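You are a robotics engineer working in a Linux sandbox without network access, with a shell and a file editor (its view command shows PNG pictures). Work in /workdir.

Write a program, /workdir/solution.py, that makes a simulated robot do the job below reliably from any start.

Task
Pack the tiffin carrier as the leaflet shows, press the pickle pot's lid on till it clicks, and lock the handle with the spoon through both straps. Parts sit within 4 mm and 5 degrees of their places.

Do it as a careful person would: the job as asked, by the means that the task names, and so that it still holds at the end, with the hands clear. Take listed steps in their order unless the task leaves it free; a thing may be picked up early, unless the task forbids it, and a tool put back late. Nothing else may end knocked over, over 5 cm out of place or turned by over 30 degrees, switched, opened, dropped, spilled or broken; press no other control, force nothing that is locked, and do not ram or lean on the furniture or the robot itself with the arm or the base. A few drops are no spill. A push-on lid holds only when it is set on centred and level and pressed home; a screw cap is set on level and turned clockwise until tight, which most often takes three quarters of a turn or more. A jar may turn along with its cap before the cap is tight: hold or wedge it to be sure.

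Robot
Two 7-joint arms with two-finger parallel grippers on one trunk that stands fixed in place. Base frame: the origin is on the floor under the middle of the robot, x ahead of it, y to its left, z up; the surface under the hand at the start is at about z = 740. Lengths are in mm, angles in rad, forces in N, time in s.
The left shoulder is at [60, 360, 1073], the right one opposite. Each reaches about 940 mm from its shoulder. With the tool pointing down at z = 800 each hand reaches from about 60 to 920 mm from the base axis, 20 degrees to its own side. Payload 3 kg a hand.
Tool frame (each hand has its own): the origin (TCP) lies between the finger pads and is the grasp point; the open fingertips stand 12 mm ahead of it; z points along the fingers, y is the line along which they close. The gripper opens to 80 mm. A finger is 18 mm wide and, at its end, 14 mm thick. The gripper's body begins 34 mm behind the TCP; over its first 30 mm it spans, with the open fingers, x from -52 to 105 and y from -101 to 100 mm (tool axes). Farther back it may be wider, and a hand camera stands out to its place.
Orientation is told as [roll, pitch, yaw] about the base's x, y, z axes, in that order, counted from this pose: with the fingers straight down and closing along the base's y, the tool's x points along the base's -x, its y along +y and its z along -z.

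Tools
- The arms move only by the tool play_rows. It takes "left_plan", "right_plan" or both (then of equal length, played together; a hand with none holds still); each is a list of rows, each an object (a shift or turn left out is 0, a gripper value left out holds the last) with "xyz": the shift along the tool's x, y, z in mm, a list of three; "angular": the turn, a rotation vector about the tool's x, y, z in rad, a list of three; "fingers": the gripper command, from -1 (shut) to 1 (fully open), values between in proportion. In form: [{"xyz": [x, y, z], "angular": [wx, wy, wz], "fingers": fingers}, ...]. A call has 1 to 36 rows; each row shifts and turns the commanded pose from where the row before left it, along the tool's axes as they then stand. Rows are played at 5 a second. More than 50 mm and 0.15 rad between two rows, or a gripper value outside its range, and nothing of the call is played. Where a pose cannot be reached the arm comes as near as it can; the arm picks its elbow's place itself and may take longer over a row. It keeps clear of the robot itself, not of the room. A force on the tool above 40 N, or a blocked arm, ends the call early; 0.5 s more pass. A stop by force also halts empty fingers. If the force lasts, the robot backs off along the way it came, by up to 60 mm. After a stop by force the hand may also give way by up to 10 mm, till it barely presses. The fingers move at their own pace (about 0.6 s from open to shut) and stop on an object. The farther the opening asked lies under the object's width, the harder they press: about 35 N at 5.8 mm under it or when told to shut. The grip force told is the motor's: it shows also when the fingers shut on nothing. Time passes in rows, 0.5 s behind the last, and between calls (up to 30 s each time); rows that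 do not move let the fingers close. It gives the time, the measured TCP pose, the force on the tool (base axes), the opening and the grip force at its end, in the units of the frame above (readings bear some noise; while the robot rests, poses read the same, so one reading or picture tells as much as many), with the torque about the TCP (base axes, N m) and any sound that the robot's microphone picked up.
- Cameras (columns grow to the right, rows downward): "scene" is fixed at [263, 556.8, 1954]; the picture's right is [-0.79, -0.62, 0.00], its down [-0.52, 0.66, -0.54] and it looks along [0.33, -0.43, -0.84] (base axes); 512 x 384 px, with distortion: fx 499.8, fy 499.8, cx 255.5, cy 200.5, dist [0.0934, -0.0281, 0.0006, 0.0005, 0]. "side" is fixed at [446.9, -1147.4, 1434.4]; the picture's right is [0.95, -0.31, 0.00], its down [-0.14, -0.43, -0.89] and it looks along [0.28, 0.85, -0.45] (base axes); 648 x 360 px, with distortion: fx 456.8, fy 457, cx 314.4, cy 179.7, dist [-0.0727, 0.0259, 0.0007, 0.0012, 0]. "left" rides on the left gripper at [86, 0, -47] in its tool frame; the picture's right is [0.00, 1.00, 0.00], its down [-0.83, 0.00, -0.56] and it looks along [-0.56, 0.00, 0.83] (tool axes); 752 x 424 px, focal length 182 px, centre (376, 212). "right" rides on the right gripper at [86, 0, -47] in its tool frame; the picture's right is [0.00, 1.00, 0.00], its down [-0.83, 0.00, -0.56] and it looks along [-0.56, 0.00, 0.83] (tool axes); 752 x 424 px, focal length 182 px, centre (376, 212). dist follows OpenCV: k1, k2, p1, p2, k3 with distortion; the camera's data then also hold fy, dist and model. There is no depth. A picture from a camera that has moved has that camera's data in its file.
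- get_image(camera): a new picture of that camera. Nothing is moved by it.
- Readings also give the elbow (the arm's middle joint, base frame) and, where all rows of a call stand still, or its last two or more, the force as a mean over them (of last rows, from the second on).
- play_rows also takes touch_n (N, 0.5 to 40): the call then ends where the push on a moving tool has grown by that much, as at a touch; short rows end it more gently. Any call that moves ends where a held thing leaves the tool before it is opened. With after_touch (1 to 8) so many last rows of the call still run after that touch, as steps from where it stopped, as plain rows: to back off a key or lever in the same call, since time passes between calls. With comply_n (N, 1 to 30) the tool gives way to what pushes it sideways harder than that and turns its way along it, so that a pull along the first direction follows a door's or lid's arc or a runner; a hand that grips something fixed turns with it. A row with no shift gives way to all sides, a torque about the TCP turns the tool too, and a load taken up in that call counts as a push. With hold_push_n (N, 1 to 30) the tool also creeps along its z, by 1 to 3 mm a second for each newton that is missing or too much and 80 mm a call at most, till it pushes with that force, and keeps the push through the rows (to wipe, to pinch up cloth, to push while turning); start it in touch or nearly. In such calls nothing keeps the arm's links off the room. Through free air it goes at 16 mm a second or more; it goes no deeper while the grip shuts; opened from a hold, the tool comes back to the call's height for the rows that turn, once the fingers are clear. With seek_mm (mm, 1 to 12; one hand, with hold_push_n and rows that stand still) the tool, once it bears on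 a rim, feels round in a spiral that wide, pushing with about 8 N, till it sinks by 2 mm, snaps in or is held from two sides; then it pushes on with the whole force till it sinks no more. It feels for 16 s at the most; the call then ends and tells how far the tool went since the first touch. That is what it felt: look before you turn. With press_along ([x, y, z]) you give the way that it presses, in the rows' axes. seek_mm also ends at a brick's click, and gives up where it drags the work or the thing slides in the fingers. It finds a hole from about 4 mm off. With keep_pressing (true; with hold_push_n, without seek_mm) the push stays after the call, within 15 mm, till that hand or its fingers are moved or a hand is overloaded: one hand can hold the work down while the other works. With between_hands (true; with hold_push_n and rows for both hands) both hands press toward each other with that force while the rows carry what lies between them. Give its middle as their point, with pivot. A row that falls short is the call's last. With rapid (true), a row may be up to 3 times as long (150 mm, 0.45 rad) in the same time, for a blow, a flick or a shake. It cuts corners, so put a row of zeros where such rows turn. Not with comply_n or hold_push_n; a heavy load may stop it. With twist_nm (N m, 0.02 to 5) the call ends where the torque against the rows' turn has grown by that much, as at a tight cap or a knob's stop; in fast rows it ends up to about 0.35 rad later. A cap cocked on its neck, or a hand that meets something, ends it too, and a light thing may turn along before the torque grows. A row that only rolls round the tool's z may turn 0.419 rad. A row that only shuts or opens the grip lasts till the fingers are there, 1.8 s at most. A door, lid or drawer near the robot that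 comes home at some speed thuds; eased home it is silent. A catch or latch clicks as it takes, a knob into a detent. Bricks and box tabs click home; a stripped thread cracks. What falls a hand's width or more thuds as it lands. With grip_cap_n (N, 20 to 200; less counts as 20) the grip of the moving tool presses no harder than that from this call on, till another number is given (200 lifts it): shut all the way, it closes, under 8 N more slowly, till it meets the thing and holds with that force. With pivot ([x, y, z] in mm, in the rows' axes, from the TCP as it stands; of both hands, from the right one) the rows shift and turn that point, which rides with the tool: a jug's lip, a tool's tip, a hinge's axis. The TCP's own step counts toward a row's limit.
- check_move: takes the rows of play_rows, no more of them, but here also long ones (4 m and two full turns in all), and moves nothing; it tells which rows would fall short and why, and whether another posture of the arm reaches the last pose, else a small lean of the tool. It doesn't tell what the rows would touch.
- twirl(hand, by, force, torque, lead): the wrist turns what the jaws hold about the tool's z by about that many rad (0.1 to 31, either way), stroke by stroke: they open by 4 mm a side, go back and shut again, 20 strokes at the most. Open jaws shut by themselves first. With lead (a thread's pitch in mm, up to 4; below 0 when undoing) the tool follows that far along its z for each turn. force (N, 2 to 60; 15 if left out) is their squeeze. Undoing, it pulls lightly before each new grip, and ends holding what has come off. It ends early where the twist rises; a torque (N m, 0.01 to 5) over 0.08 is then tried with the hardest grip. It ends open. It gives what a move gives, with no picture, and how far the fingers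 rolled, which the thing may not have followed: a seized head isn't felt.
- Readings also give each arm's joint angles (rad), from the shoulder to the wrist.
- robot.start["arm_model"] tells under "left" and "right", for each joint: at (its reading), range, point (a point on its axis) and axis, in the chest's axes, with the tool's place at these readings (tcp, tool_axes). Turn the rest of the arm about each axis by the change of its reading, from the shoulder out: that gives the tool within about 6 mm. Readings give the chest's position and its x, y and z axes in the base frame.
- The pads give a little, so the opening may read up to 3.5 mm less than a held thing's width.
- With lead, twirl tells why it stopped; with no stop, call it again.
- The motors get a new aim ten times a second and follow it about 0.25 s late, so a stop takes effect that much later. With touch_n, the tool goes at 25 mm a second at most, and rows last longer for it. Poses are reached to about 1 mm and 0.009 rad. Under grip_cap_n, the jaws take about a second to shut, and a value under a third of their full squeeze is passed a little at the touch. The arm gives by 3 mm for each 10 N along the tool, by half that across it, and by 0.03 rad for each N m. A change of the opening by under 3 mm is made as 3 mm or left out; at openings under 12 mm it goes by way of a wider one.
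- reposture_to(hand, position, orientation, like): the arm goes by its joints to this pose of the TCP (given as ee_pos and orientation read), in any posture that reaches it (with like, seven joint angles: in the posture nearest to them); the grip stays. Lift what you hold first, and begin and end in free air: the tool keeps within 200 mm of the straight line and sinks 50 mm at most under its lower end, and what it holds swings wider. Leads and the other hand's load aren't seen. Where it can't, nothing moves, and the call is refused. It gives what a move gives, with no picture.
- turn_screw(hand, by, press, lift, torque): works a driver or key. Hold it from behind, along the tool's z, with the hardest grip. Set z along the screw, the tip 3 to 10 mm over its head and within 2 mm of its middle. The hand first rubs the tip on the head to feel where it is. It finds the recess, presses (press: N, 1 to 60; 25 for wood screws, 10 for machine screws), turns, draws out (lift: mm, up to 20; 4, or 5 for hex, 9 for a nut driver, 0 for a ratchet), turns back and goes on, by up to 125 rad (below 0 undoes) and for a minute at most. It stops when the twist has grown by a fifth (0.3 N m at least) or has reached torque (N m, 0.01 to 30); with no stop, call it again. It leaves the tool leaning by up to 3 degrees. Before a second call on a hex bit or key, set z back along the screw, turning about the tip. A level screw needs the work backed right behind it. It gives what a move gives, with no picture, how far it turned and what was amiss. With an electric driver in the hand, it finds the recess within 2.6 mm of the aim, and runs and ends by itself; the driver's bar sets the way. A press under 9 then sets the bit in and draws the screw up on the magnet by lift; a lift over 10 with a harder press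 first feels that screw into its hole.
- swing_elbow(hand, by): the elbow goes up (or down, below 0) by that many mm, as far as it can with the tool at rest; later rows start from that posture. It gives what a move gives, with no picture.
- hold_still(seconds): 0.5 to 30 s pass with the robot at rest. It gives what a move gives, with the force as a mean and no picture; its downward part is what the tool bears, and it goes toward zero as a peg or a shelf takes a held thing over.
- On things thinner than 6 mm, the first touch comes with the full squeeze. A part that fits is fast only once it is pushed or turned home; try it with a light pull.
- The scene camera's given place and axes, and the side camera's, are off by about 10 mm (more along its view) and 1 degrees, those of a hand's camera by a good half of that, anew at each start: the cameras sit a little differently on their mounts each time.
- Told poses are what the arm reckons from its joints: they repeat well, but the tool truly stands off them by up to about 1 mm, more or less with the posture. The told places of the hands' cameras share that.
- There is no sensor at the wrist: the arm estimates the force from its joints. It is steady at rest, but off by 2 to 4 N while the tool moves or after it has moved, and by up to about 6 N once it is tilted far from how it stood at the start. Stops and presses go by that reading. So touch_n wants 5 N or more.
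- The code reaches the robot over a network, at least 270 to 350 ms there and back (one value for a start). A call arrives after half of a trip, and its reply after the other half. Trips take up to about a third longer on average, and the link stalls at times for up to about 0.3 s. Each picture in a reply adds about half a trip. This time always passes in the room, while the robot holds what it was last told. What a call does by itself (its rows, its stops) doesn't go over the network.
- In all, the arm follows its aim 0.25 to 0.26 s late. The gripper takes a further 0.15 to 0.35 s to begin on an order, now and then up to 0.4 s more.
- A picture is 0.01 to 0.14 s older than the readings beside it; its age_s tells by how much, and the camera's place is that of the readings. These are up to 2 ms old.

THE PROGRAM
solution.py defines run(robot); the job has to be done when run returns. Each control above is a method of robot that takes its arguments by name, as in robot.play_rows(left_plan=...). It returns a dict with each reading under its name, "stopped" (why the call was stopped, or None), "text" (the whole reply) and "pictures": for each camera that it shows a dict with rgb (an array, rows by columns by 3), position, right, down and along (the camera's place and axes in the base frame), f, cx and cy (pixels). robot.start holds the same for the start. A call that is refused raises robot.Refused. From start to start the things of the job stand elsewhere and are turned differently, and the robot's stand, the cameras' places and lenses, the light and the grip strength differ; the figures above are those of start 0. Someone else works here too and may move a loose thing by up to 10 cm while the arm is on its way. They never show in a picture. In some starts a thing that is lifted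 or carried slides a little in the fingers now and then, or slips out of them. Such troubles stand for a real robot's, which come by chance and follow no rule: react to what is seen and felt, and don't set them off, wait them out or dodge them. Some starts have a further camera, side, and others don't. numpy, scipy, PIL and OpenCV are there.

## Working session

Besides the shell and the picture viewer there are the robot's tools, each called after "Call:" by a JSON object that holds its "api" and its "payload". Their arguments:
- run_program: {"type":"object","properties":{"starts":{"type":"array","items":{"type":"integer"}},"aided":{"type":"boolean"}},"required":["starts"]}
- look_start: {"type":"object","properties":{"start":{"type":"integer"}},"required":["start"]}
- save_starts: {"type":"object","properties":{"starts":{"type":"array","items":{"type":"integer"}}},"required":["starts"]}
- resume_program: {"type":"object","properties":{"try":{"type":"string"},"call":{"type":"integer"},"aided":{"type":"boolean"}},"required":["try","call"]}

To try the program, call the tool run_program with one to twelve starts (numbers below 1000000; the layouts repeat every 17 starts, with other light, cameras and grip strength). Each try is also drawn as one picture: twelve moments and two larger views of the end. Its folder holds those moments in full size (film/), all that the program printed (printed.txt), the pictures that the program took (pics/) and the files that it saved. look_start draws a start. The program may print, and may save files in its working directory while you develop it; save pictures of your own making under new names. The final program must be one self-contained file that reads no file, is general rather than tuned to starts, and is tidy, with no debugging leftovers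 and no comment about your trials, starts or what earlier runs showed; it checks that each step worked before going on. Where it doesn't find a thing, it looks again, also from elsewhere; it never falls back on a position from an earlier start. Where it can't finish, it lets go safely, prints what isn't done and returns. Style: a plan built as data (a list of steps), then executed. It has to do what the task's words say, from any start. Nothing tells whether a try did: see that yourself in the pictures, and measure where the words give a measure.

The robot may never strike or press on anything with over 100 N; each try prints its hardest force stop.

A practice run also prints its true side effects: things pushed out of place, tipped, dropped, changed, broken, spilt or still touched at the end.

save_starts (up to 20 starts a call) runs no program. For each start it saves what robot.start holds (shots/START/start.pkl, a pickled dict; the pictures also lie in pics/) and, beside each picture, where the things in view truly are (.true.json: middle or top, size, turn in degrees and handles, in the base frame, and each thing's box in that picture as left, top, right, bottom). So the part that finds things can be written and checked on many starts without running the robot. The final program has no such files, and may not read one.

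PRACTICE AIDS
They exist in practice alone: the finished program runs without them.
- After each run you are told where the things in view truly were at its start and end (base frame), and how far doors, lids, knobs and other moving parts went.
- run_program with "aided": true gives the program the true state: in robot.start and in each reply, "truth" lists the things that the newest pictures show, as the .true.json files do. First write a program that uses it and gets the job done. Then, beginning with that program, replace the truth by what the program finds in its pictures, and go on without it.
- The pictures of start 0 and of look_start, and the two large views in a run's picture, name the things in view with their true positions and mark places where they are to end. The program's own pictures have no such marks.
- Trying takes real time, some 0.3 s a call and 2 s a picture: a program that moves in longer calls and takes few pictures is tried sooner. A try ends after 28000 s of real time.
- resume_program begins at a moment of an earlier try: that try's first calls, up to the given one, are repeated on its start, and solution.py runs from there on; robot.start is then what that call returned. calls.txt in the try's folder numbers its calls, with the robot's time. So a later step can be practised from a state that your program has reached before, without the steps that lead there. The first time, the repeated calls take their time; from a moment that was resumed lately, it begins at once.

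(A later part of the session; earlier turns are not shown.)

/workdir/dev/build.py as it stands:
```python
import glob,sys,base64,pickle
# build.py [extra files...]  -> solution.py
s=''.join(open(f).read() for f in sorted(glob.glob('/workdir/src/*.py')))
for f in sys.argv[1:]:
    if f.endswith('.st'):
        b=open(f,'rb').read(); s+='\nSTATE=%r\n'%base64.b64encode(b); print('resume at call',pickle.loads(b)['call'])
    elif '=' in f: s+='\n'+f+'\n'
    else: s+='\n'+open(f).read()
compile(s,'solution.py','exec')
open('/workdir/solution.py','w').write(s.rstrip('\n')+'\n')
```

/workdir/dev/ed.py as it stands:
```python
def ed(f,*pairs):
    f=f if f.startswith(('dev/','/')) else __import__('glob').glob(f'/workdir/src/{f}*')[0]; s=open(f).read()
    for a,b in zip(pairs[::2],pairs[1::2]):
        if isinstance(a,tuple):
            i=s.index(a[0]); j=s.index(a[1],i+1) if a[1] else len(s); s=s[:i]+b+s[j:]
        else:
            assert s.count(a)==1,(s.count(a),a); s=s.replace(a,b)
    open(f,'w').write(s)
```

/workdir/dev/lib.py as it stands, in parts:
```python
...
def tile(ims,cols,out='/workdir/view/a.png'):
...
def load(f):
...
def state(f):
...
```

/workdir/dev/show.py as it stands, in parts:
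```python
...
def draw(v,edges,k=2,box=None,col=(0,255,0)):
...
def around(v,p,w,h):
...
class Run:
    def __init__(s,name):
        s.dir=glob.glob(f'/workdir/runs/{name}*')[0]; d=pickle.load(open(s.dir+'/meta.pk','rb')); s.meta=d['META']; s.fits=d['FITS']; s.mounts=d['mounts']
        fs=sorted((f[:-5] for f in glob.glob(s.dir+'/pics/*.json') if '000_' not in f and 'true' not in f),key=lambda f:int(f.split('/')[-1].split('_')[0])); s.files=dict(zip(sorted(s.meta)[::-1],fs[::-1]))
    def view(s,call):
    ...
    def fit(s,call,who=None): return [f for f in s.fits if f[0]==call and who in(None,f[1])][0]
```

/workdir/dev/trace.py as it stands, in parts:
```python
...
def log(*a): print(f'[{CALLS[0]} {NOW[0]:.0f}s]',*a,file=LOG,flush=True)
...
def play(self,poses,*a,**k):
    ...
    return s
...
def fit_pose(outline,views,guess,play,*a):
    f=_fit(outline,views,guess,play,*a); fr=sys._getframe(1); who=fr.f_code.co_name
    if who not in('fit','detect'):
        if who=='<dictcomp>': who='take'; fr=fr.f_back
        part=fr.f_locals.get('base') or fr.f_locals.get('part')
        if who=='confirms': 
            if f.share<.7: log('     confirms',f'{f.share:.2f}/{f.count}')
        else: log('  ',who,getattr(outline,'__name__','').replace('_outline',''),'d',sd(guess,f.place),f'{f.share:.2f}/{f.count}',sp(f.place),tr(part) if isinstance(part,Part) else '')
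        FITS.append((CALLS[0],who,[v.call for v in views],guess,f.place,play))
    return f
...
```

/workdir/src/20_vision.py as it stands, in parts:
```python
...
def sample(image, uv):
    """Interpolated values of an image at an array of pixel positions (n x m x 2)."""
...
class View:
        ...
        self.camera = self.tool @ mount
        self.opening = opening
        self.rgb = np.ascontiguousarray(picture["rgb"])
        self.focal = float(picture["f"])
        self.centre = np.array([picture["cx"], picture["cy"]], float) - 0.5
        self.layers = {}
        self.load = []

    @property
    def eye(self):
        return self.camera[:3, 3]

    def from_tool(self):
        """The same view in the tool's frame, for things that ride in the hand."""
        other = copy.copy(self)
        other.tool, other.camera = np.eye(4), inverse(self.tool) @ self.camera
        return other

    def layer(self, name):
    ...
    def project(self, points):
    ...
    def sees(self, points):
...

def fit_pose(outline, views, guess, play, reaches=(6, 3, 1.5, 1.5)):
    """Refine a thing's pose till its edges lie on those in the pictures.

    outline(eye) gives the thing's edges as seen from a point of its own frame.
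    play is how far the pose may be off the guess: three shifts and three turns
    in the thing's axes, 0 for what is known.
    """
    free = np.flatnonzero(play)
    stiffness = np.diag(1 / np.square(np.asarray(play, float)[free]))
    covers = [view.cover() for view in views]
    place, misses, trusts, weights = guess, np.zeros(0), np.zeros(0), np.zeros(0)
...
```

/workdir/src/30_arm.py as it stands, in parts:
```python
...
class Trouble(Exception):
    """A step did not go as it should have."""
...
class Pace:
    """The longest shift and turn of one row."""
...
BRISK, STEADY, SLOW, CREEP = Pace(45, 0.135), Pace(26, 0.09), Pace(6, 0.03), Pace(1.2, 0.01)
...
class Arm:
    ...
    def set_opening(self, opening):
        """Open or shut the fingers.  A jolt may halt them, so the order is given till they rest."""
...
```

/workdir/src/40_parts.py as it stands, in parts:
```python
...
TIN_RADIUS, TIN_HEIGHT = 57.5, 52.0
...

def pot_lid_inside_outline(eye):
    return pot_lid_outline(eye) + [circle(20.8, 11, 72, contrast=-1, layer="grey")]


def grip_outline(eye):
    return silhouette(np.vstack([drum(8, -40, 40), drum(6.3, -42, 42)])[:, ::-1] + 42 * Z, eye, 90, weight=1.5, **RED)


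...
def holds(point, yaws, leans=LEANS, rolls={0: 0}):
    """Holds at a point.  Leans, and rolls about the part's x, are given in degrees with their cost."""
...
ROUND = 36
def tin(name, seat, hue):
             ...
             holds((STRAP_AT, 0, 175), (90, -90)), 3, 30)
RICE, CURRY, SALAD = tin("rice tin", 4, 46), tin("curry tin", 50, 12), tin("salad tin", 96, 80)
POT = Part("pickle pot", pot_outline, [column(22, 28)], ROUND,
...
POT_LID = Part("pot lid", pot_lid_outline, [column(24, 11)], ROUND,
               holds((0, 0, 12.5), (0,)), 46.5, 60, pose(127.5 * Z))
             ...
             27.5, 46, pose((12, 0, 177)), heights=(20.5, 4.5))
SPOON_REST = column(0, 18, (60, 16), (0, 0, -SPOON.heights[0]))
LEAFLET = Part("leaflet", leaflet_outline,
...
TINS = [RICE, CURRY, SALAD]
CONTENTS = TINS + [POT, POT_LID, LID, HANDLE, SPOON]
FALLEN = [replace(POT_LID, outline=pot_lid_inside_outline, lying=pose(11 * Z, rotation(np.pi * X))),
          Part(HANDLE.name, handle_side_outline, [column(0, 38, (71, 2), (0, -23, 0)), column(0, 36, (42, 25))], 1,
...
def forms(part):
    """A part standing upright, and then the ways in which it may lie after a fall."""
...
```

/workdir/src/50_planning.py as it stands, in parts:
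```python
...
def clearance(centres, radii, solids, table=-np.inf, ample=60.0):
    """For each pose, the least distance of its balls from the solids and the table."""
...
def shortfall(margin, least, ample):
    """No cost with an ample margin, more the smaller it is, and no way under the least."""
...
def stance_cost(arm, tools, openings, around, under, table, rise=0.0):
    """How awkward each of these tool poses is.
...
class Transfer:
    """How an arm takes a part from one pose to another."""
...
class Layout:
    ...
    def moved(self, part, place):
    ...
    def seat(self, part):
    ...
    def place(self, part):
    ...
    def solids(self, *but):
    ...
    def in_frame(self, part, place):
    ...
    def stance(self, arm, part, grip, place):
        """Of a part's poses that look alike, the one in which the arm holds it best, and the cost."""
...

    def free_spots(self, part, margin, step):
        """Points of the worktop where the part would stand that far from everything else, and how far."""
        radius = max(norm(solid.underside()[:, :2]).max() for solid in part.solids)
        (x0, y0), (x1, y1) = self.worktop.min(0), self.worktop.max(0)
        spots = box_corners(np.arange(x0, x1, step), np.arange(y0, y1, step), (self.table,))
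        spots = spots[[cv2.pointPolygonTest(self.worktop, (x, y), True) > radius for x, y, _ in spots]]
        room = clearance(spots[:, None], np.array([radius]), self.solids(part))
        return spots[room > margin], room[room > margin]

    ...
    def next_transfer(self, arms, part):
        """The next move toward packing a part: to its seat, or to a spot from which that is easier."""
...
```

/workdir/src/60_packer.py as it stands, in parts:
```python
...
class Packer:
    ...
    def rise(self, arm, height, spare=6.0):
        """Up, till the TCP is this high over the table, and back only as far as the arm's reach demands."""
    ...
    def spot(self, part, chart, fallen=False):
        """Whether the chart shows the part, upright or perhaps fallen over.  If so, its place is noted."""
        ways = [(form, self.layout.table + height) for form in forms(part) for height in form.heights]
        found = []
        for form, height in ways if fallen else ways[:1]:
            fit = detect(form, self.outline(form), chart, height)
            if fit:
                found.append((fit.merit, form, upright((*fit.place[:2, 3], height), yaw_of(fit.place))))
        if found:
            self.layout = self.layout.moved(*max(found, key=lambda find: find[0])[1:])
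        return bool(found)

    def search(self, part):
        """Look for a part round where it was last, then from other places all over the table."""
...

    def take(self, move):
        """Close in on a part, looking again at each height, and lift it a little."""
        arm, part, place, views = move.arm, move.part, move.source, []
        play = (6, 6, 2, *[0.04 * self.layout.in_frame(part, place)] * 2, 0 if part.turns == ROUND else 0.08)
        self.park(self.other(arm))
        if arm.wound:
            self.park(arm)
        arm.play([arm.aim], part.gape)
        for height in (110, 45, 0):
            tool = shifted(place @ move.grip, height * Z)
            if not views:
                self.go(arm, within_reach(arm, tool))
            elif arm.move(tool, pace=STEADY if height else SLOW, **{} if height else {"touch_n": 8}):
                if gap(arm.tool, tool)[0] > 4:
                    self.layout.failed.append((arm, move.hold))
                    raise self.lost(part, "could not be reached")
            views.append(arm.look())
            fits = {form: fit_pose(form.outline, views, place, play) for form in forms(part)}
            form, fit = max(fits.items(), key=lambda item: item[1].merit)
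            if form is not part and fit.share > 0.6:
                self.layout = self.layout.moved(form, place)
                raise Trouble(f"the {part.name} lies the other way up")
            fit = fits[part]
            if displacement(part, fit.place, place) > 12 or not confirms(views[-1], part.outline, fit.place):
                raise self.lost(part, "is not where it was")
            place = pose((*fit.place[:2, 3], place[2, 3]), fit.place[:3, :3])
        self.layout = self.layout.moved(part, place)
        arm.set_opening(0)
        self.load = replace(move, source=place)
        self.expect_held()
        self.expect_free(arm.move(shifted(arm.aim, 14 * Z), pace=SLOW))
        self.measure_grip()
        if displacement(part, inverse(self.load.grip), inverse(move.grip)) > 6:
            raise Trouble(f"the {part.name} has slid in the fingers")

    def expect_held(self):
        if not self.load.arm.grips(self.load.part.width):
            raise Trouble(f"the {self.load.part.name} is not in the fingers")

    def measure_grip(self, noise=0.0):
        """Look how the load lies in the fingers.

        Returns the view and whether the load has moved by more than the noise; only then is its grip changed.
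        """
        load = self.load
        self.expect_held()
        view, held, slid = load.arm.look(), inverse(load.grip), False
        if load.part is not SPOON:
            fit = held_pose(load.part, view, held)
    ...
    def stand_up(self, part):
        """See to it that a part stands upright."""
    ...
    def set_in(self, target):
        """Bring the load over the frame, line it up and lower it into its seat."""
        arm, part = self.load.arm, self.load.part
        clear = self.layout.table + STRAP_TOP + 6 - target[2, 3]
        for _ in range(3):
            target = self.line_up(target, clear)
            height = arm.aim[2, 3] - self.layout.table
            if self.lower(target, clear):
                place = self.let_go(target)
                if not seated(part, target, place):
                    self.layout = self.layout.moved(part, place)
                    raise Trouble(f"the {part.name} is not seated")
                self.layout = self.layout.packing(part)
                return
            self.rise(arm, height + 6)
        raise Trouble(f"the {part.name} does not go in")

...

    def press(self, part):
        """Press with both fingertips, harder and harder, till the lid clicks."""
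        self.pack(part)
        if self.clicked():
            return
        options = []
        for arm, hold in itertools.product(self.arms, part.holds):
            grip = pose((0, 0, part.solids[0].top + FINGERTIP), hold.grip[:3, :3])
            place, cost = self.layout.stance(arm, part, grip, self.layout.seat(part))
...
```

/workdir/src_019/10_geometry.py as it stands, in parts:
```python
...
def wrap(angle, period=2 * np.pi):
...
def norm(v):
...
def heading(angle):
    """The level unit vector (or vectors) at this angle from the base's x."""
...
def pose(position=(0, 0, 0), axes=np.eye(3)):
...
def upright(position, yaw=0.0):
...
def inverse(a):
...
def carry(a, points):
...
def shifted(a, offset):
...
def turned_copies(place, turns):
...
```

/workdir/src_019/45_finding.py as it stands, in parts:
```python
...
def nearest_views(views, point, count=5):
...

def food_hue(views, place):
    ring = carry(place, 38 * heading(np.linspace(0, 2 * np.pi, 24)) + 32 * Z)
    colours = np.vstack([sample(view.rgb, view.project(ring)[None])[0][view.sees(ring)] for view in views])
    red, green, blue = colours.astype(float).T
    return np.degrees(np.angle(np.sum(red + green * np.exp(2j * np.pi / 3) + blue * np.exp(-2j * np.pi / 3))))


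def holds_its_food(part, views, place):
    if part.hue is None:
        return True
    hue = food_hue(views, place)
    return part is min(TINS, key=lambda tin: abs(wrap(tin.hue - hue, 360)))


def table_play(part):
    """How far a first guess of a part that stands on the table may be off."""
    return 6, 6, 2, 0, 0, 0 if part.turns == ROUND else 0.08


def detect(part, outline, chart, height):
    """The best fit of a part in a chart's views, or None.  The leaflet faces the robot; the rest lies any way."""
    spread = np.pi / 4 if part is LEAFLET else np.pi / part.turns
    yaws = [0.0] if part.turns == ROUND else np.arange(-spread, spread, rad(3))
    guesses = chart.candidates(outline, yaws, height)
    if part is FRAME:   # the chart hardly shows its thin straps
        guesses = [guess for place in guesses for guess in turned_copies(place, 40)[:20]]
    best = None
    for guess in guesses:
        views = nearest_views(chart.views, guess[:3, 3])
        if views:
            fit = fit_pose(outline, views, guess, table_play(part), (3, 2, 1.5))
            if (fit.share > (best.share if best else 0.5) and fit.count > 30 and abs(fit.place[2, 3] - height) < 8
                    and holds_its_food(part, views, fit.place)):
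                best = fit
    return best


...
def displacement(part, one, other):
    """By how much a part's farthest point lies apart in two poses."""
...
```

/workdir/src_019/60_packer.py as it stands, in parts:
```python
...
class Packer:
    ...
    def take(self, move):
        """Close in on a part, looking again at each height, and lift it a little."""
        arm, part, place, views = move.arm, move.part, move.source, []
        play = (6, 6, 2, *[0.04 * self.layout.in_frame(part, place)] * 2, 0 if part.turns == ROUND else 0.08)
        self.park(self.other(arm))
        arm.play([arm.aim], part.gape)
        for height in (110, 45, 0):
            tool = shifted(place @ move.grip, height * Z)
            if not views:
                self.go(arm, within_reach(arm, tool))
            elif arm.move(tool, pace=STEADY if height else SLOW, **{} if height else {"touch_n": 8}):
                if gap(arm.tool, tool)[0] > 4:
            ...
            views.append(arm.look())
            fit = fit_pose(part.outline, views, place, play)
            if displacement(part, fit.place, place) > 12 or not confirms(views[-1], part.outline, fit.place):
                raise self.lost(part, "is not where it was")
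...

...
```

```bash
cd /workdir && cat > /tmp/v.py <<'E'
exec(open('/workdir/dev/show.py').read())
N={'chicken rice tin':RICE,'curry tin':CURRY,'salad tin':SALAD}
for d in sorted(glob.glob('/workdir/runs/02[07]_*')+glob.glob('/workdir/runs/019_*')):
    r=Run(d.split('/')[-1]+'/../'+d.split('/')[-1]) if 0 else None
    r=Run.__new__(Run); r.dir=d; D=pickle.load(open(d+'/meta.pk','rb')); r.meta=D['META']; r.mounts=D['mounts']
    fs=sorted((f[:-5] for f in glob.glob(d+'/pics/*.json') if '000_' not in f and 'true' not in f),key=lambda f:int(f.split('/')[-1].split('_')[0])); 
    if len(fs)!=len(r.meta): print(d,len(fs),len(r.meta))
    r.files=dict(zip(sorted(r.meta),fs))
    vs=[r.view(c) for c in sorted(r.meta)[:12]]; T=vs[-1].meta['truth']; out=[]
    for n in N:
        P=upright((*T[n]['centre'][:2],740)); 
        out.append([round(food_hue(nearest_views([v for v in vs if v.meta['arm']==a],P[:3,3]),P)) if nearest_views([v for v in vs if v.meta['arm']==a],P[:3,3]) else None for a in('left','right')])
    print(d.split('/')[-1],out)
    if d.endswith('027_start31'): tile([v.rgb[:,:,::-1] for v in (vs[0],vs[2],vs[6],vs[8])],2)
E
python3 /tmp/v.py
```

```text
019_start10 [[45, 42], [15, 14], [80, 73]]
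019_start11 [[41, 51], [11, 12], [76, 107]]
019_start12 [[43, 48], [14, 14], [80, 90]]
019_start13 [[44, 42], [12, 11], [83, 74]]
019_start14 [[46, 41], [14, 12], [78, 74]]
019_start15 [[43, 45], [13, 13], [76, 79]]
019_start16 [[40, 48], [12, 12], [75, 99]]
019_start19 [[44, 48], [15, 15], [75, 82]]
019_start5 [[42, 41], [14, 13], [74, 70]]
019_start6 [[55, 45], [13, 12], [89, 88]]
019_start8 [[45, 44], [14, 13], [85, 89]]
019_start9 [[49, 52], [16, 12], [88, 115]]
020_start13 [[44, 42], [13, 11], [83, 75]]
020_start15 [[44, 45], [13, 13], [76, 79]]
020_start17 [[42, 44], [15, 13], [71, 72]]
020_start18 [[45, 47], [13, 12], [83, 92]]
020_start20 [[41, 42], [13, 14], [70, 69]]
020_start21 [[45, 43], [15, 13], [79, 66]]
020_start22 [[45, 46], [15, 13], [81, 89]]
020_start23 [[43, 41], [13, 12], [82, 78]]
020_start24 [[47, 41], [13, 12], [89, 70]]
020_start27 [[47, 46], [13, 12], [94, 105]]
020_start29 [[46, 47], [14, 13], [84, 88]]
020_start8 [[46, 44], [14, 13], [85, 88]]
027_start30 [[44, 44], [16, 13], [77, 73]]
027_start31 [[36, 42], [14, 13], [60, 72]]
027_start32 [[46, 45], [13, 13], [84, 84]]
027_start33 [[47, 46], [13, 13], [93, 87]]
027_start34 [[42, 43], [11, 12], [79, 80]]
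027_start35 [[43, 43], [15, 14], [74, 74]]
027_start36 [[44, 37], [15, 13], [76, 59]]
027_start37 [[44, 47], [13, 14], [78, 90]]
027_start38 [[45, 48], [14, 13], [81, 94]]
027_start39 [[47, 47], [14, 13], [89, 89]]
027_start40 [[42, 38], [13, 12], [72, 56]]
027_start41 [[48, 51], [12, 12], [95, 111]]
```

View /workdir/view/a.png

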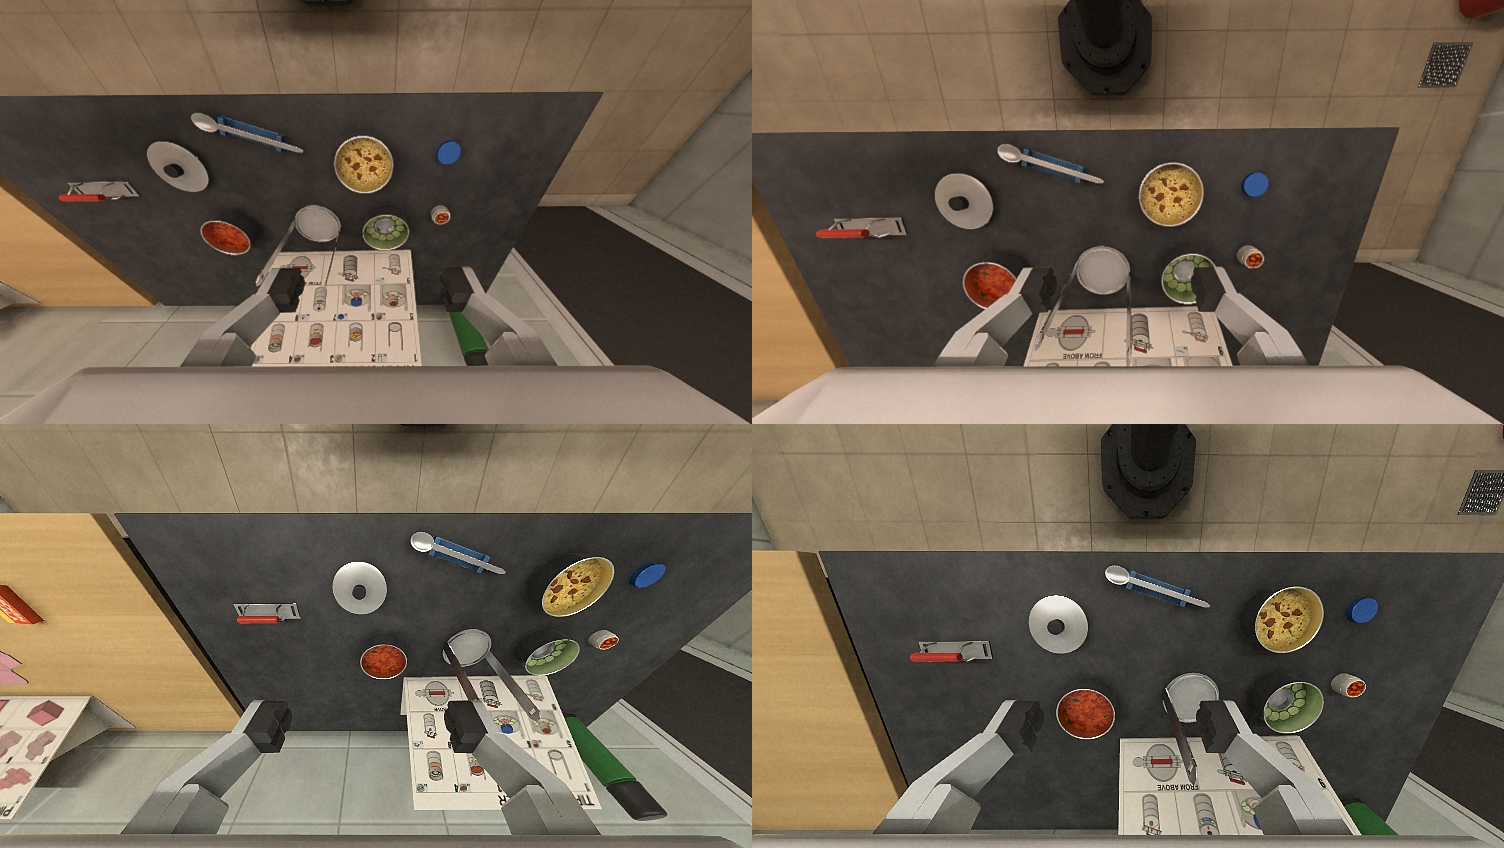

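```bash
cd /workdir && python3 - <<'E'
exec(open('dev/ed.py').read())
ed('45',('def food_hue','def holds_its_food'),'''def food_hue(views, place):
    """The hue of a tin's food, in degrees, with the table round it taken as grey."""
    def colour(radius, height):
        ring = carry(place, radius * heading(np.linspace(0, 2 * np.pi, 36)) + height * Z)
        return np.vstack([sample(view.rgb, view.project(ring)[None])[0][view.sees(ring)] for view in views]) + 1.0

    table = colour(80, 0)
    red, green, blue = colour(38, 32).sum(0) / np.median(table / table.sum(1, keepdims=True), 0)
    return np.degrees(np.angle(red + green * np.exp(2j * np.pi / 3) + blue * np.exp(-2j * np.pi / 3)))


''')
E
python3 /tmp/v.py
```

```text
019_start10 [[42, 43], [12, 13], [76, 83]]
019_start11 [[43, 42], [12, 12], [78, 79]]
019_start12 [[42, 42], [12, 12], [80, 80]]
019_start13 [[42, 42], [12, 12], [76, 75]]
019_start14 [[44, 43], [12, 13], [77, 85]]
019_start15 [[42, 42], [12, 12], [76, 81]]
019_start16 [[42, 41], [12, 12], [78, 80]]
019_start19 [[43, 41], [13, 13], [78, 77]]
019_start5 [[42, 43], [12, 12], [80, 80]]
019_start6 [[47, 44], [12, 12], [75, 79]]
019_start8 [[43, 41], [13, 12], [76, 81]]
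019_start9 [[41, 41], [12, 12], [76, 78]]
020_start13 [[42, 42], [12, 12], [76, 75]]
020_start15 [[42, 42], [12, 12], [76, 81]]
020_start17 [[43, 42], [12, 12], [78, 74]]
020_start18 [[42, 41], [12, 12], [76, 77]]
020_start20 [[43, 42], [12, 12], [77, 82]]
020_start21 [[42, 43], [13, 12], [78, 74]]
020_start22 [[42, 41], [13, 12], [78, 78]]
020_start23 [[42, 44], [13, 12], [76, 80]]
020_start24 [[42, 42], [11, 12], [78, 81]]
020_start27 [[41, 40], [12, 12], [78, 80]]
020_start29 [[43, 42], [12, 12], [77, 78]]
020_start8 [[43, 41], [13, 13], [77, 80]]
027_start30 [[43, 42], [13, 12], [76, 73]]
027_start31 [[43, 42], [13, 12], [82, 82]]
027_start32 [[42, 41], [12, 12], [76, 81]]
027_start33 [[41, 41], [12, 12], [76, 79]]
027_start34 [[42, 42], [12, 12], [77, 79]]
027_start35 [[42, 41], [12, 12], [79, 80]]
027_start36 [[43, 43], [12, 12], [79, 82]]
027_start37 [[41, 41], [12, 12], [76, 77]]
027_start38 [[42, 41], [12, 12], [76, 77]]
027_start39 [[41, 42], [12, 12], [78, 80]]
027_start40 [[44, 43], [13, 12], [78, 76]]
027_start41 [[41, 40], [11, 12], [76, 82]]
```

```bash
cd /workdir && sed -i 's/tin("rice tin", 4, 46), tin("curry tin", 50, 12), tin("salad tin", 96, 80)/tin("rice tin", 4, 42), tin("curry tin", 50, 12), tin("salad tin", 96, 78)/' src/40_parts.py; grep -h "pot_lid\|detect pot lid" runs/022*/log.txt | head -14 | cut -c1-150; echo; grep -h "handle" runs/023*/log.txt | head -12 | cut -c1-150; echo; for d in runs/027*; do grep -h "take pot_lid" $d/log.txt | head -6 | grep -o "[01]\.[0-9][0-9]/[0-9]*" | tr '\n' ' '; echo; done
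cat > /tmp/v.py <<'E'
exec(open('/workdir/dev/show.py').read())
ims=[]
for name,calls in (('027_start36',(251,256,258,260)),('022_start24',None)):
    r=Run(name)
    fs=[f for f in r.fits if f[1]=='take' and (not calls or f[0] in calls)]
    seen=[]
    for f in fs:
        if f[0] in seen: continue
        seen.append(f[0]); v=r.view(f[0]); ims.append(draw(v,[],4,around(v,f[4][:3,3]+5*Z,100,80)))
        if len(seen)==4: break
tile(ims,4)
E
python3 /tmp/v.py
```

```text
[220 385s]  detect pot lid [809.3 101.6 741.8] y0.0 t0.0 0.69/141 TRUE [709, 347, 746] z740 y91 t0
[220 385s]  detect pot lid [809.3 101.5 740.5] y0.0 t0.0 0.70/295 TRUE [709, 347, 746] z740 y91 t0
[223 394s]    take pot_lid d [-0.2 -0.1  1.1] [0. 0. 0.] 1.00/68 [809.3 101.4 741.1] y90.0 t0.0 TRUE [709, 347, 746] z740 y91 t0
[223 394s]    take pot_lid_inside d [-0.4  0.   1.6] [0. 0. 0.] 1.00/140 [809.2 101.1 741.6] y90.0 t0.0 TRUE [709, 347, 746] z740 y91 t0
[225 396s]    take pot_lid d [ 0.2 -0.1  0.5] [0. 0. 0.] 0.99/135 [809.4 101.4 740.5] y90.0 t0.0 TRUE [709, 347, 746] z740 y91 t0
[225 396s]    take pot_lid_inside d [ 0. -0.  1.] [0. 0. 0.] 0.96/270 [809.3 101.2 741. ] y90.0 t0.0 TRUE [709, 347, 746] z740 y91 t0
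[227 399s]    take pot_lid d [0.2 0.  0.1] [0. 0. 0.] 0.91/187 [809.3 101.4 740.1] y90.0 t0.0 TRUE [709, 347, 746] z740 y91 t0
[227 399s]    take pot_lid_inside d [-0.   0.   0.7] [0. 0. 0.] 0.82/344 [809.3 101.1 740.7] y90.0 t0.0 TRUE [709, 347, 746] z740 y91 t0
[259 472s]    locate pot_lid d [ 0.8 -0.1  0.1] [-0.  -1.2  0. ] 0.96/66 [ 616.5 -284.6  740.1] y-50.0 t1.2 TRUE [616, -285, 746] z740 y-161 t0
[263 476s]    locate pot_lid d [ 0.6 -0.1  0.2] [-0.4 -1.  -0. ] 0.97/201 [ 616.3 -284.5  740.2] y-50.0 t1.1 TRUE [616, -285, 746] z740 y-161 t0
[266 483s]    take pot_lid d [ 1.3  0.1 -0.6] [0. 0. 0.] 0.87/59 [ 615.8 -283.3  739.4] y110.0 t0.0 TRUE [616, -285, 746] z740 y-161 t0
[266 483s]    take pot_lid_inside d [ 1.3  0.1 -0.6] [0. 0. 0.] 0.42/59 [ 615.8 -283.4  739.4] y110.0 t0.0 TRUE [616, -285, 746] z740 y-161 t0
[268 485s]    take pot_lid d [-0.4 -0.  -0.1] [0. 0. 0.] 0.89/121 [ 616.  -283.7  739.9] y110.0 t0.0 TRUE [616, -285, 746] z740 y-161 t0
[268 485s]    take pot_lid_inside d [-0.5 -0.1 -0.1] [0. 0. 0.] 0.43/120 [ 616.  -283.8  739.9] y110.0 t0.0 TRUE [616, -285, 746] z740 y-161 t0

[312 494s]    MOVED tiffin handle [648.0, -578.0, 765.0] [810.0, -316.0, 758.0] yaw 160.0 -155.0 tilt 93
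[322 510s]  detect handle None TRUE [810, -316, 758] z738 y-155 t93
[322 510s]  detect handle [ 809.4 -315.1  741.3] y24.8 t0.0 0.80/433 TRUE [810, -316, 758] z738 y-155 t93
[322 510s] ===== 9 slip the handle over both straps
[322 510s] TAKE handle right lean -0.0 cost 10.8 to [ 809.4 -315.1  740. ] y24.8 t0.0
[325 519s]    take handle d [ 4.9 -4.6  0.6] [ 0.   0.  -0.1] 0.21/50 [ 815.8 -317.3  740.6] y24.7 t0.0 TRUE [810, -316, 758] z738 y-155 t93
[325 519s]    take handle_side d [0.7 0.1 0.1] [ 0.  0. -0.] 0.74/132 [ 810.  -314.8  740.1] y24.8 t0.0 TRUE [810, -316, 758] z738 y-155 t93
[327 521s]    take handle d [ 3.7 -3.7  1.2] [ 0.   0.  -0.2] 0.17/73 [ 814.9 -316.6  741.2] y24.6 t0.0 TRUE [810, -316, 758] z738 y-155 t93
[327 521s]    take handle_side d [ 0.1 -0.  -0. ] [0.  0.  0.1] 0.68/215 [ 810.1 -314.7  740. ] y24.8 t0.0 TRUE [810, -316, 758] z738 y-155 t93
[329 524s]    take handle d [ 0.6 -3.6  0.5] [ 0.   0.  -0.3] 0.12/76 [ 812.1 -317.8  740.5] y24.5 t0.0 TRUE [810, -316, 758] z738 y-155 t93
[329 524s]    take handle_side d [-0.7 -0.6  0.8] [ 0.   0.  -0.1] 0.63/288 [ 809.7 -315.5  740.8] y24.8 t0.0 TRUE [810, -316, 758] z738 y-155 t93
[330 526s]    MOVED tiffin handle [810.0, -316.0, 758.0] [810.0, -316.0, 759.0] yaw -155.0 -155.0 tilt 90

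0.94/65 0.46/65 0.97/135 0.48/136 0.96/197 0.46/194 

0.99/67 0.49/68 0.99/134 0.49/137 0.93/189 0.46/193 
0.71/48 0.39/54 0.86/118 0.45/127 0.88/181 0.45/190 
0.91/62 0.44/62 0.96/131 0.47/131 0.89/180 0.43/180 
0.99/68 0.53/75 0.99/135 0.51/142 0.97/196 0.48/200 
0.97/66 0.66/92 0.99/68 0.73/103 0.99/135 0.61/172 

0.97/67 0.48/68 0.97/133 0.48/134 0.93/189 0.45/190 
0.97/66 0.49/68 0.99/135 0.49/138 0.95/193 0.47/197 
1.00/68 0.51/72 1.00/136 0.51/144 0.99/199 0.49/206 
0.94/64 0.46/65 0.98/133 0.47/133 0.89/180 0.42/178 
```

View /workdir/view/a.png

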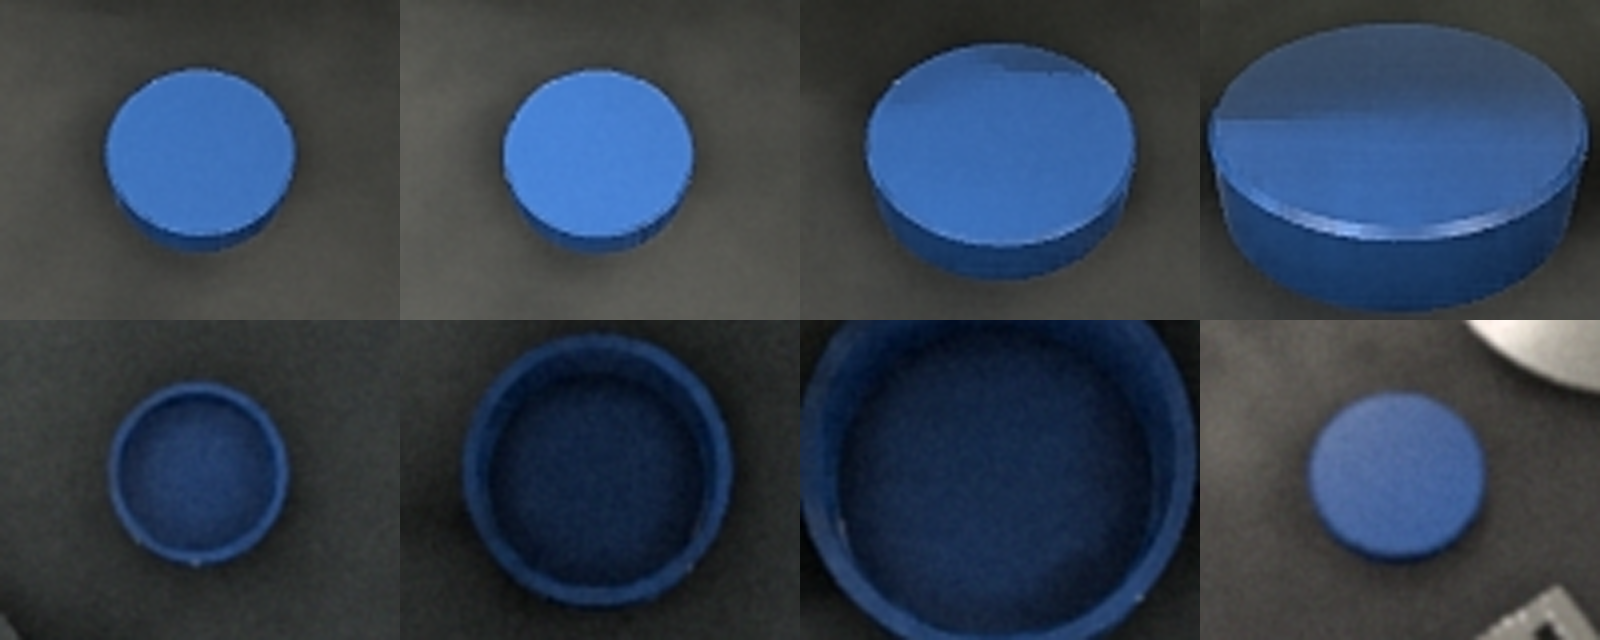

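```bash
cd /workdir && python3 - <<'E'
exec(open('dev/ed.py').read())
ed('dev/show.py',"s.dir=glob.glob(f'/workdir/runs/{name}*')[0]","s.dir=sorted(glob.glob(f'/workdir/runs/{name}*'))[0]")
E
cat > /tmp/v.py <<'E'
exec(open('/workdir/dev/show.py').read())
def ratio(vs,P,r0=22.2,r1=17.5):
    out=[]
    for v in vs:
        ring=lambda r: carry(P,r*heading(np.linspace(0,2*np.pi,36))+11*Z)
        a,b=(sample(v.rgb,v.project(ring(r))[None])[0].astype(float).sum(1) for r in (r0,r1)); out.append((b/a)[v.sees(ring(r0))])
    return np.median(np.concatenate(out))
for d in sorted(glob.glob('/workdir/runs/02[027]_*')+glob.glob('/workdir/runs/019_*')):
    r=Run(d.split('/')[-1]); s=d.split('/')[-1]+' '; last=None
    for f in r.fits:
        m=r.meta.get(f[0])
        if f[1]=='take' and m and last!=f[0] and not m['load'] and norm((m['places'].get('pot lid',np.eye(4))-f[3])[:2,3])<8:
            last=f[0]; s+=f'{ratio([r.view(f[0])],upright((*f[4][:2,3],740))):.2f} '
    vs=[r.view(c) for c in sorted(r.meta)[:12 if '022' not in d else 3]]
    P=upright((809.3,101.5,740)) if '022' in d else r.meta[sorted(r.meta)[12]]['places'].get('pot lid')
    if P is not None: s+=f'| far {ratio(nearest_views(vs,P[:3,3]),P):.2f}'
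    print(s)
E
python3 /tmp/v.py
```

```text
019_start10 1.04 1.03 1.02 | far 1.09
019_start11 1.00 1.02 0.97 | far 1.06
019_start12 1.03 1.03 1.12 | far 1.06
019_start13 1.01 1.00 1.02 1.02 1.02 0.99 | far 1.06
019_start14 1.03 1.04 1.01 | far 1.08
019_start15 1.04 1.05 1.07 | far 1.10
019_start16 1.02 1.01 1.11 1.02 1.02 1.03 | far 1.07
019_start19 1.06 1.02 1.06 1.03 1.02 1.00 | far 1.09
019_start5 1.00 1.00 1.26 1.03 1.00 0.99 | far 1.03
019_start6 1.00 1.01 1.05 | far 1.04
019_start8 | far 1.07
019_start9 1.04 1.02 1.02 | far 1.10
020_start13 1.02 1.02 1.02 1.03 1.02 0.97 | far 1.07
020_start15 1.05 1.03 1.04 | far 1.10
020_start17 1.04 1.03 1.02 | far 1.07
020_start18 1.01 1.01 1.04 | far 1.02
020_start20 1.03 1.05 1.07 | far 1.08
020_start21 1.00 1.07 1.31 | far 1.05
020_start22 1.03 1.05 1.24 | far 1.09
020_start23 1.00 1.01 0.94 | far 1.01
020_start24 1.02 1.01 1.07 0.60 0.43 0.49 0.64 0.59 0.53 1.02 0.97 0.98 0.96 1.14 1.01 1.03 0.95 1.02 1.04 1.03 0.93 1.06 0.98 1.00 1.06 0.88 1.03 0.58 0.57 0.61 1.05 0.98 0.97 | far 1.07
020_start27 1.02 1.01 1.08 | far 1.09
020_start29 1.02 1.01 1.03 | far 1.04
020_start8 1.04 1.02 1.01 | far 1.05
022_start24 0.59 0.41 0.49 1.09 1.06 0.98 | far 0.81
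027_start30 1.02 1.02 1.05 1.02 1.01 0.96 | far 1.06
027_start31 
027_start32 1.01 1.02 1.03 | far 1.06
027_start33 1.11 1.13 0.96 | far 1.15
027_start34 1.03 1.05 1.00 | far 1.09
027_start35 1.02 1.01 1.15 | far 1.04
027_start36 1.01 1.01 1.00 1.10 1.00 1.00 1.01 1.00 1.00 1.01 1.11 1.01 1.00 1.00 1.06 1.01 1.01 1.01 1.05 | far 1.01
027_start37 | far 1.02
027_start38 1.02 1.02 0.98 | far 1.06
027_start39 1.05 1.04 1.13 | far 1.09
027_start40 1.00 1.01 1.08 | far 1.04
027_start41 1.02 1.02 0.99 | far 1.09
```

```bash
cd /workdir && python3 - <<'E'
exec(open('dev/ed.py').read())
ed('45',('def food_hue','def table_play'),'''def ring_colours(views, place, *rings):
    """The colours along circles of given radius and height, where all of them are in sight."""
    around = heading(np.linspace(0, 2 * np.pi, 36))
    points = carry(place, [radius * around + height * Z for radius, height in rings])
    return np.hstack([sample(view.rgb, view.project(points))[:, view.sees(points).all(0)] for view in views]) + 1.0


def tin_by_colour(views, place):
    """Which tin stands at a place.  The table round it is taken as grey."""
    food, table = ring_colours(views, place, (38, 32), (80, 0))
    balanced = food.sum(0) / np.median(table / table.sum(1, keepdims=True), 0)
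    hue = np.degrees(np.angle(balanced @ np.exp(2j * np.pi / 3 * np.arange(3))))
    return min(TINS, key=lambda tin: abs(wrap(tin.hue - hue, 360)))


def pot_lid_by_shade(views, place):
    """Which way up the pot's lid lies.  Its inside is darker than its rim."""
    inside, rim = ring_colours(views, place, (17.5, 11), (22.2, 11)).sum(2)
    return forms(POT_LID)[int(np.median(inside / rim) < 0.85)]


def identify(part, views, place):
    """Of the parts that have this one's outline, the one that the views show."""
    if part in TINS:
        return tin_by_colour(views, place)
    return pot_lid_by_shade(views, place) if part in forms(POT_LID) else part


''','and holds_its_food(part, views, fit.place)):','and identify(part, views, fit.place) is part):')
ed('40',('def pot_lid_inside_outline','def grip_outline'),'',
 'replace(POT_LID, outline=pot_lid_inside_outline, lying=','replace(POT_LID, lying=')
ed('20',('''
    @property
    def merit''','''

def fit_pose'''),'')
ed('60','found.append((fit.merit,','found.append((fit.share,',
('            fits = {form: fit_pose','            if displacement(part, fit.place, place) > 12'),'''            fit = fit_pose(part.outline, views, place, play)
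''',
'''            place = pose((*fit.place[:2, 3], place[2, 3]), fit.place[:3, :3])
''','''            place = pose((*fit.place[:2, 3], place[2, 3]), fit.place[:3, :3])
            if part in forms(POT_LID) and pot_lid_by_shade(views, place) is not part:
                self.layout = self.layout.moved(pot_lid_by_shade(views, place), place)
                raise Trouble("the pot lid lies the other way up")
''')
E
sed -n '/^class Fit/,/^def fit_pose/p' src/20_vision.py
cat > /tmp/v.py <<'E'
exec(open('/workdir/dev/show.py').read())
N={'chicken rice tin':RICE,'curry tin':CURRY,'salad tin':SALAD,'pickle pot lid':POT_LID}; bad=n=0
for d in sorted(glob.glob('/workdir/runs/02[07]_*')+glob.glob('/workdir/runs/019_*')):
    r=Run(d.split('/')[-1]); 
    if '31' in d: r.files=dict(zip(sorted(r.meta),sorted(r.files.values(),key=lambda f:int(f.split('/')[-1].split('_')[0]))))
    vs=[r.view(c) for c in sorted(r.meta)[:12]]; T=vs[-1].meta['truth']
    for k,p in N.items():
        P=upright((*T[k]['centre'][:2],740))
        if p is POT_LID: P=fit_pose(p.outline,nearest_views(vs,P[:3,3]),P,table_play(p),(3,2,1.5)).place
        for sub in (vs,vs[:6],vs[6:]):
            near=nearest_views(sub,P[:3,3])
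            if near: n+=1; ok=identify(p,near,P) is p; bad+=not ok; ok or print(d,k,len(near))
print(n,bad)
arms,L=state('/workdir/runs/027_start37/state_3.st'); L=L.moved(CURRY,upright((917.4,-32.9,740)))
for h in CURRY.holds:
    print(-np.degrees(np.arcsin(h.grip[2,0])).round(),h.grip[0,0].round(),[(round(L.stance(a,CURRY,h.grip,L.places[CURRY])[1],1),round(L.stance(a,CURRY,h.grip,L.seat(CURRY))[1],1)) for a in arms])
print(L.free_spots(CURRY,20,30)); print(L.worktop); print({p.name:P[:2,3] for p,P in L.places.items()})
E
python3 /tmp/v.py 2>&1 | sed 's/np.float64//g'
```

```text
class Fit:
    """A fitted pose, the share of the model's visible edges that the pictures confirm, and their number."""
    place: np.ndarray
    share: float
    count: int


def fit_pose(outline, views, guess, play, reaches=(6, 3, 1.5, 1.5)):
432 0
-0.0 -1.0 [((inf), (0.2)), ((inf), (inf))]
-12.0 -1.0 [((inf), (2.7)), ((inf), (inf))]
-24.0 -1.0 [((inf), (inf)), ((inf), (inf))]
-36.0 -1.0 [((inf), (inf)), ((inf), (inf))]
12.0 -1.0 [((inf), (2.9)), ((inf), (inf))]
-0.0 1.0 [((inf), (0.2)), ((inf), (inf))]
-12.0 1.0 [((inf), (2.7)), ((inf), (inf))]
-24.0 1.0 [((inf), (inf)), ((inf), (inf))]
-36.0 1.0 [((inf), (inf)), ((inf), (inf))]
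12.0 1.0 [((inf), (2.9)), ((inf), (inf))]
(array([[738.023,  66.098, 740.   ],
       [768.023, -53.902, 740.   ],
       [768.023, -23.902, 740.   ],
       [768.023,   6.098, 740.   ],
       [768.023,  36.098, 740.   ],
       [768.023,  66.098, 740.   ],
       [798.023, -53.902, 740.   ],
       [798.023, -23.902, 740.   ],
       [798.023,   6.098, 740.   ],
       [798.023,  36.098, 740.   ],
       [798.023,  66.098, 740.   ],
       [828.023, -23.902, 740.   ],
       [828.023,   6.098, 740.   ],
       [828.023,  36.098, 740.   ],
       [828.023,  66.098, 740.   ],
       [828.023,  96.098, 740.   ]]), array([30.751, 21.417, 38.248, 39.764, 46.923, 35.592, 37.955, 60.   , 60.   , 60.   , 45.823, 60.   , 60.   , 58.659, 50.811, 36.428]))
[[ 897.196   14.768]
 [ 865.888  404.094]
 [ 861.816  418.612]
 [ 774.086  580.725]
 [ 768.288  590.106]
 [ 758.907  595.904]
 [ 743.728  595.904]
 [ 734.347  590.106]
 [ 650.507  535.524]
 [ 645.192  526.925]
 [ 601.236  435.527]
 [ 597.165  421.008]
 [ 558.023   -8.554]
 [ 558.023  -24.818]
 [ 562.094  -39.336]
 [ 568.155  -50.107]
 [ 574.286  -57.345]
 [ 784.649 -263.902]
 [ 795.058 -256.684]
 [ 815.876 -242.248]
 [ 893.125  -16.014]
 [ 897.196   -1.495]]
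{'leaflet': array([977.521, 286.19 ]), 'salad tin': array([808.965, 395.962]), 'pickle pot': array([666.063, 519.968]), 'pot lid': array([751.317, 573.135]), 'tiffin lid': array([614.945, -16.686]), 'handle': array([ 759.804, -194.73 ]), 'spoon': array([610.535, 190.308]), 'frame': array([728.386, 216.04 ]), 'rice tin': array([728.386, 216.04 ]), 'curry tin': array([917.4, -32.9])}
```

```bash
cd /workdir && python3 - <<'E'
import glob,re,numpy as np
seen=set();n=0
for f in sorted(glob.glob('runs/01[5-9]*/log.txt')+glob.glob('runs/02[07]*/log.txt')):
    L=open(f).read().split('\n'); n+=1
    for i,l in enumerate(L):
        m=re.search(r'MOVED (.*?) \[(.*?)\] \[(.*?)\] yaw (\S+) (\S+)',l)
        if m:
            a,b=np.array(eval(m.group(2))),np.array(eval(m.group(3)))
            if 30<np.linalg.norm(a-b)<110 and abs(a[2]-b[2])<2 and any('where it was' in x or 'reached' in x for x in L[i:i+8]):
                r=lambda p:min(np.hypot(p[0]-60,p[1]-s*360) for s in(1,-1))
                print(f.split('/')[1],m.group(1),a[:2],(b-a)[:2],round(r(a)),round(r(b)))
print(n)
E
```

```text
015_start0 tiffin frame [831.  -1.] [-44.  41.] 850 794
016_start0 tiffin handle [744. 213.] [ 58. -33.] 700 764
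016_start1 tiffin frame [814.  30.] [-74.   6.] 823 753
018_start0 tiffin frame [735.  39.] [ 34. -40.] 747 795
018_start3 tiffin handle [678.   7.] [-60. -50.] 712 642
018_start7 curry tin [ 790. -207.] [12. 53.] 746 770
019_start13 tiffin frame [764. -53.] [ 65. -46.] 768 812
019_start14 tiffin lid [ 656. -232.] [ 61. -63.] 610 660
019_start6 tiffin frame [813.  85.] [-67.  51.] 802 722
019_start9 tiffin frame [749.  50.] [ 51. -10.] 756 806
020_start18 tiffin handle [ 720. -372.] [  6. -62.] 660 670
020_start22 tiffin frame [ 775. -163.] [79. 51.] 742 832
027_start33 chicken rice tin [683. 234.] [ 6. 65.] 636 632
027_start34 salad tin [846. 207.] [ 33. -49.] 801 844
027_start36 salad tin [737.  72.] [91.  7.] 736 818
027_start37 curry tin [839.   6.] [ 77. -40.] 856 916
49
```

```bash
cd /workdir && python3 - <<'E'
exec(open('dev/ed.py').read())
ed('40','''SPOON_REST = ''','''HOOKS = holds((0, 86, 38), (0, 180), {0: 0}, {-20: 0})     # wide open, with one finger inside a tin's rim
SPOON_REST = ''')
ed('50','''    def free_spots(''','''    def pull(self, arms, tin):
        """The best way to hook a tin by its rim and slide it along the table, or None."""
        starts, others, best = turned_copies(self.places[tin], ROUND), self.solids(tin), None
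        ends = starts @ pose(70 * Y)
        room = clearance(ends[:, None, :3, 3], np.array([TIN_RADIUS]), others)
        for hold, arm in itertools.product(HOOKS, arms):
            cost = shortfall(room, 5, 30) + sum(stance_cost(arm, places @ hold.grip, [80], others, [], self.table)
                                                for places in (starts, ends))
            if cost.min() < (best.cost if best else np.inf):
                best = Transfer(tin, arm, hold, hold.grip, starts[cost.argmin()], ends[cost.argmin()], cost.min())
        return best

    def free_spots(''')
ed('60','''    def take(self, move):
        """Close in on a part, looking again at each height, and lift it a little."""
''','''    def close_in(self, move, opening):
        """Bring the open fingers round a part, looking again at each height.  Returns where the part is."""
''','''        arm.play([arm.aim], part.gape)
        for height in (110''','''        arm.play([arm.aim], opening)
        for height in (110''',
'''        self.layout = self.layout.moved(part, place)
        arm.set_opening(0)
        self.load = replace(move, source=place)
''','''        self.layout = self.layout.moved(part, place)
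        return place

    def draw_near(self, part):
        """Slide a tin that no hand can grip to where one can."""
        move = self.layout.pull(self.arms, part) if part in TINS else None
        if not move:
            raise Trouble(f"no arm can bring the {part.name} to its place")
        end = self.close_in(move, 80) @ inverse(move.source) @ move.target
        move.arm.move(end @ pose(5 * Y) @ move.grip, pace=Pace(3, 0.01), touch_n=12)
        move.arm.move(shifted(move.arm.aim, -5 * end[:3, 1]), pace=SLOW)
        self.layout = self.layout.moved(part, end)
        self.rise(move.arm, 120)
        self.search(part)

    def take(self, move):
        """Grip a part and lift it a little."""
        arm, part = move.arm, move.part
        place = self.close_in(move, part.gape)
        arm.set_opening(0)
        self.load = replace(move, source=place)
''',
('''        for _ in range(3):
            if part in self.layout.packed:''','''    def press('''),'''        for _ in range(4):
            if part in self.layout.packed:
                return
            self.stand_up(part)
            move = self.layout.next_transfer(self.arms, part)
            if move:
                self.take(move)
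                (self.set_in if self.layout.in_frame(part, move.target) else self.set_on_table)(move.target)
            else:
                self.draw_near(part)
        if part not in self.layout.packed:
            raise Trouble(f"the {part.name} has not come to its place")

''')
ed('dev/trace.py',"if who=='<dictcomp>': who='take'; fr=fr.f_back","if who=='close_in': who='take'")
E
cat > /tmp/v.py <<'E'
exec(open('/workdir/dev/lib.py').read())
arms,L=state('/workdir/runs/027_start37/state_3.st')
for x in (880,890,900,917,930,940,950):
    M=L.moved(CURRY,upright((x,-60,740))); m=M.pull(arms,CURRY); t=M.next_transfer(arms,CURRY)
    print(x,round(np.hypot(x-60,300)),t and round(t.cost),m and (m.arm.name,round(m.cost,1),m.target[:2,3],M.moved(CURRY,m.target).next_transfer(arms,CURRY) is not None))
E
python3 /tmp/v.py; python3 dev/build.py dev/trace.py runs/027_start37/state_3.st AT=107 UPTO=4 'PRE="pk.astray=[CURRY]; pk.recover()"'
```

```text
880 873 17 ('right', np.float64(0.3), array([811.063, -72.155]), True)
890 883 18 ('right', np.float64(0.3), array([820., -60.]), True)
900 892 20 ('right', np.float64(0.2), array([830., -60.]), True)
917 908 None ('right', np.float64(0.9), array([848.063, -72.155]), True)
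930 920 None ('right', np.float64(3.0), array([861.063, -72.155]), True)
940 930 None ('right', np.float64(5.7), array([871.063, -72.155]), True)
950 939 None None
resume at call 91
```

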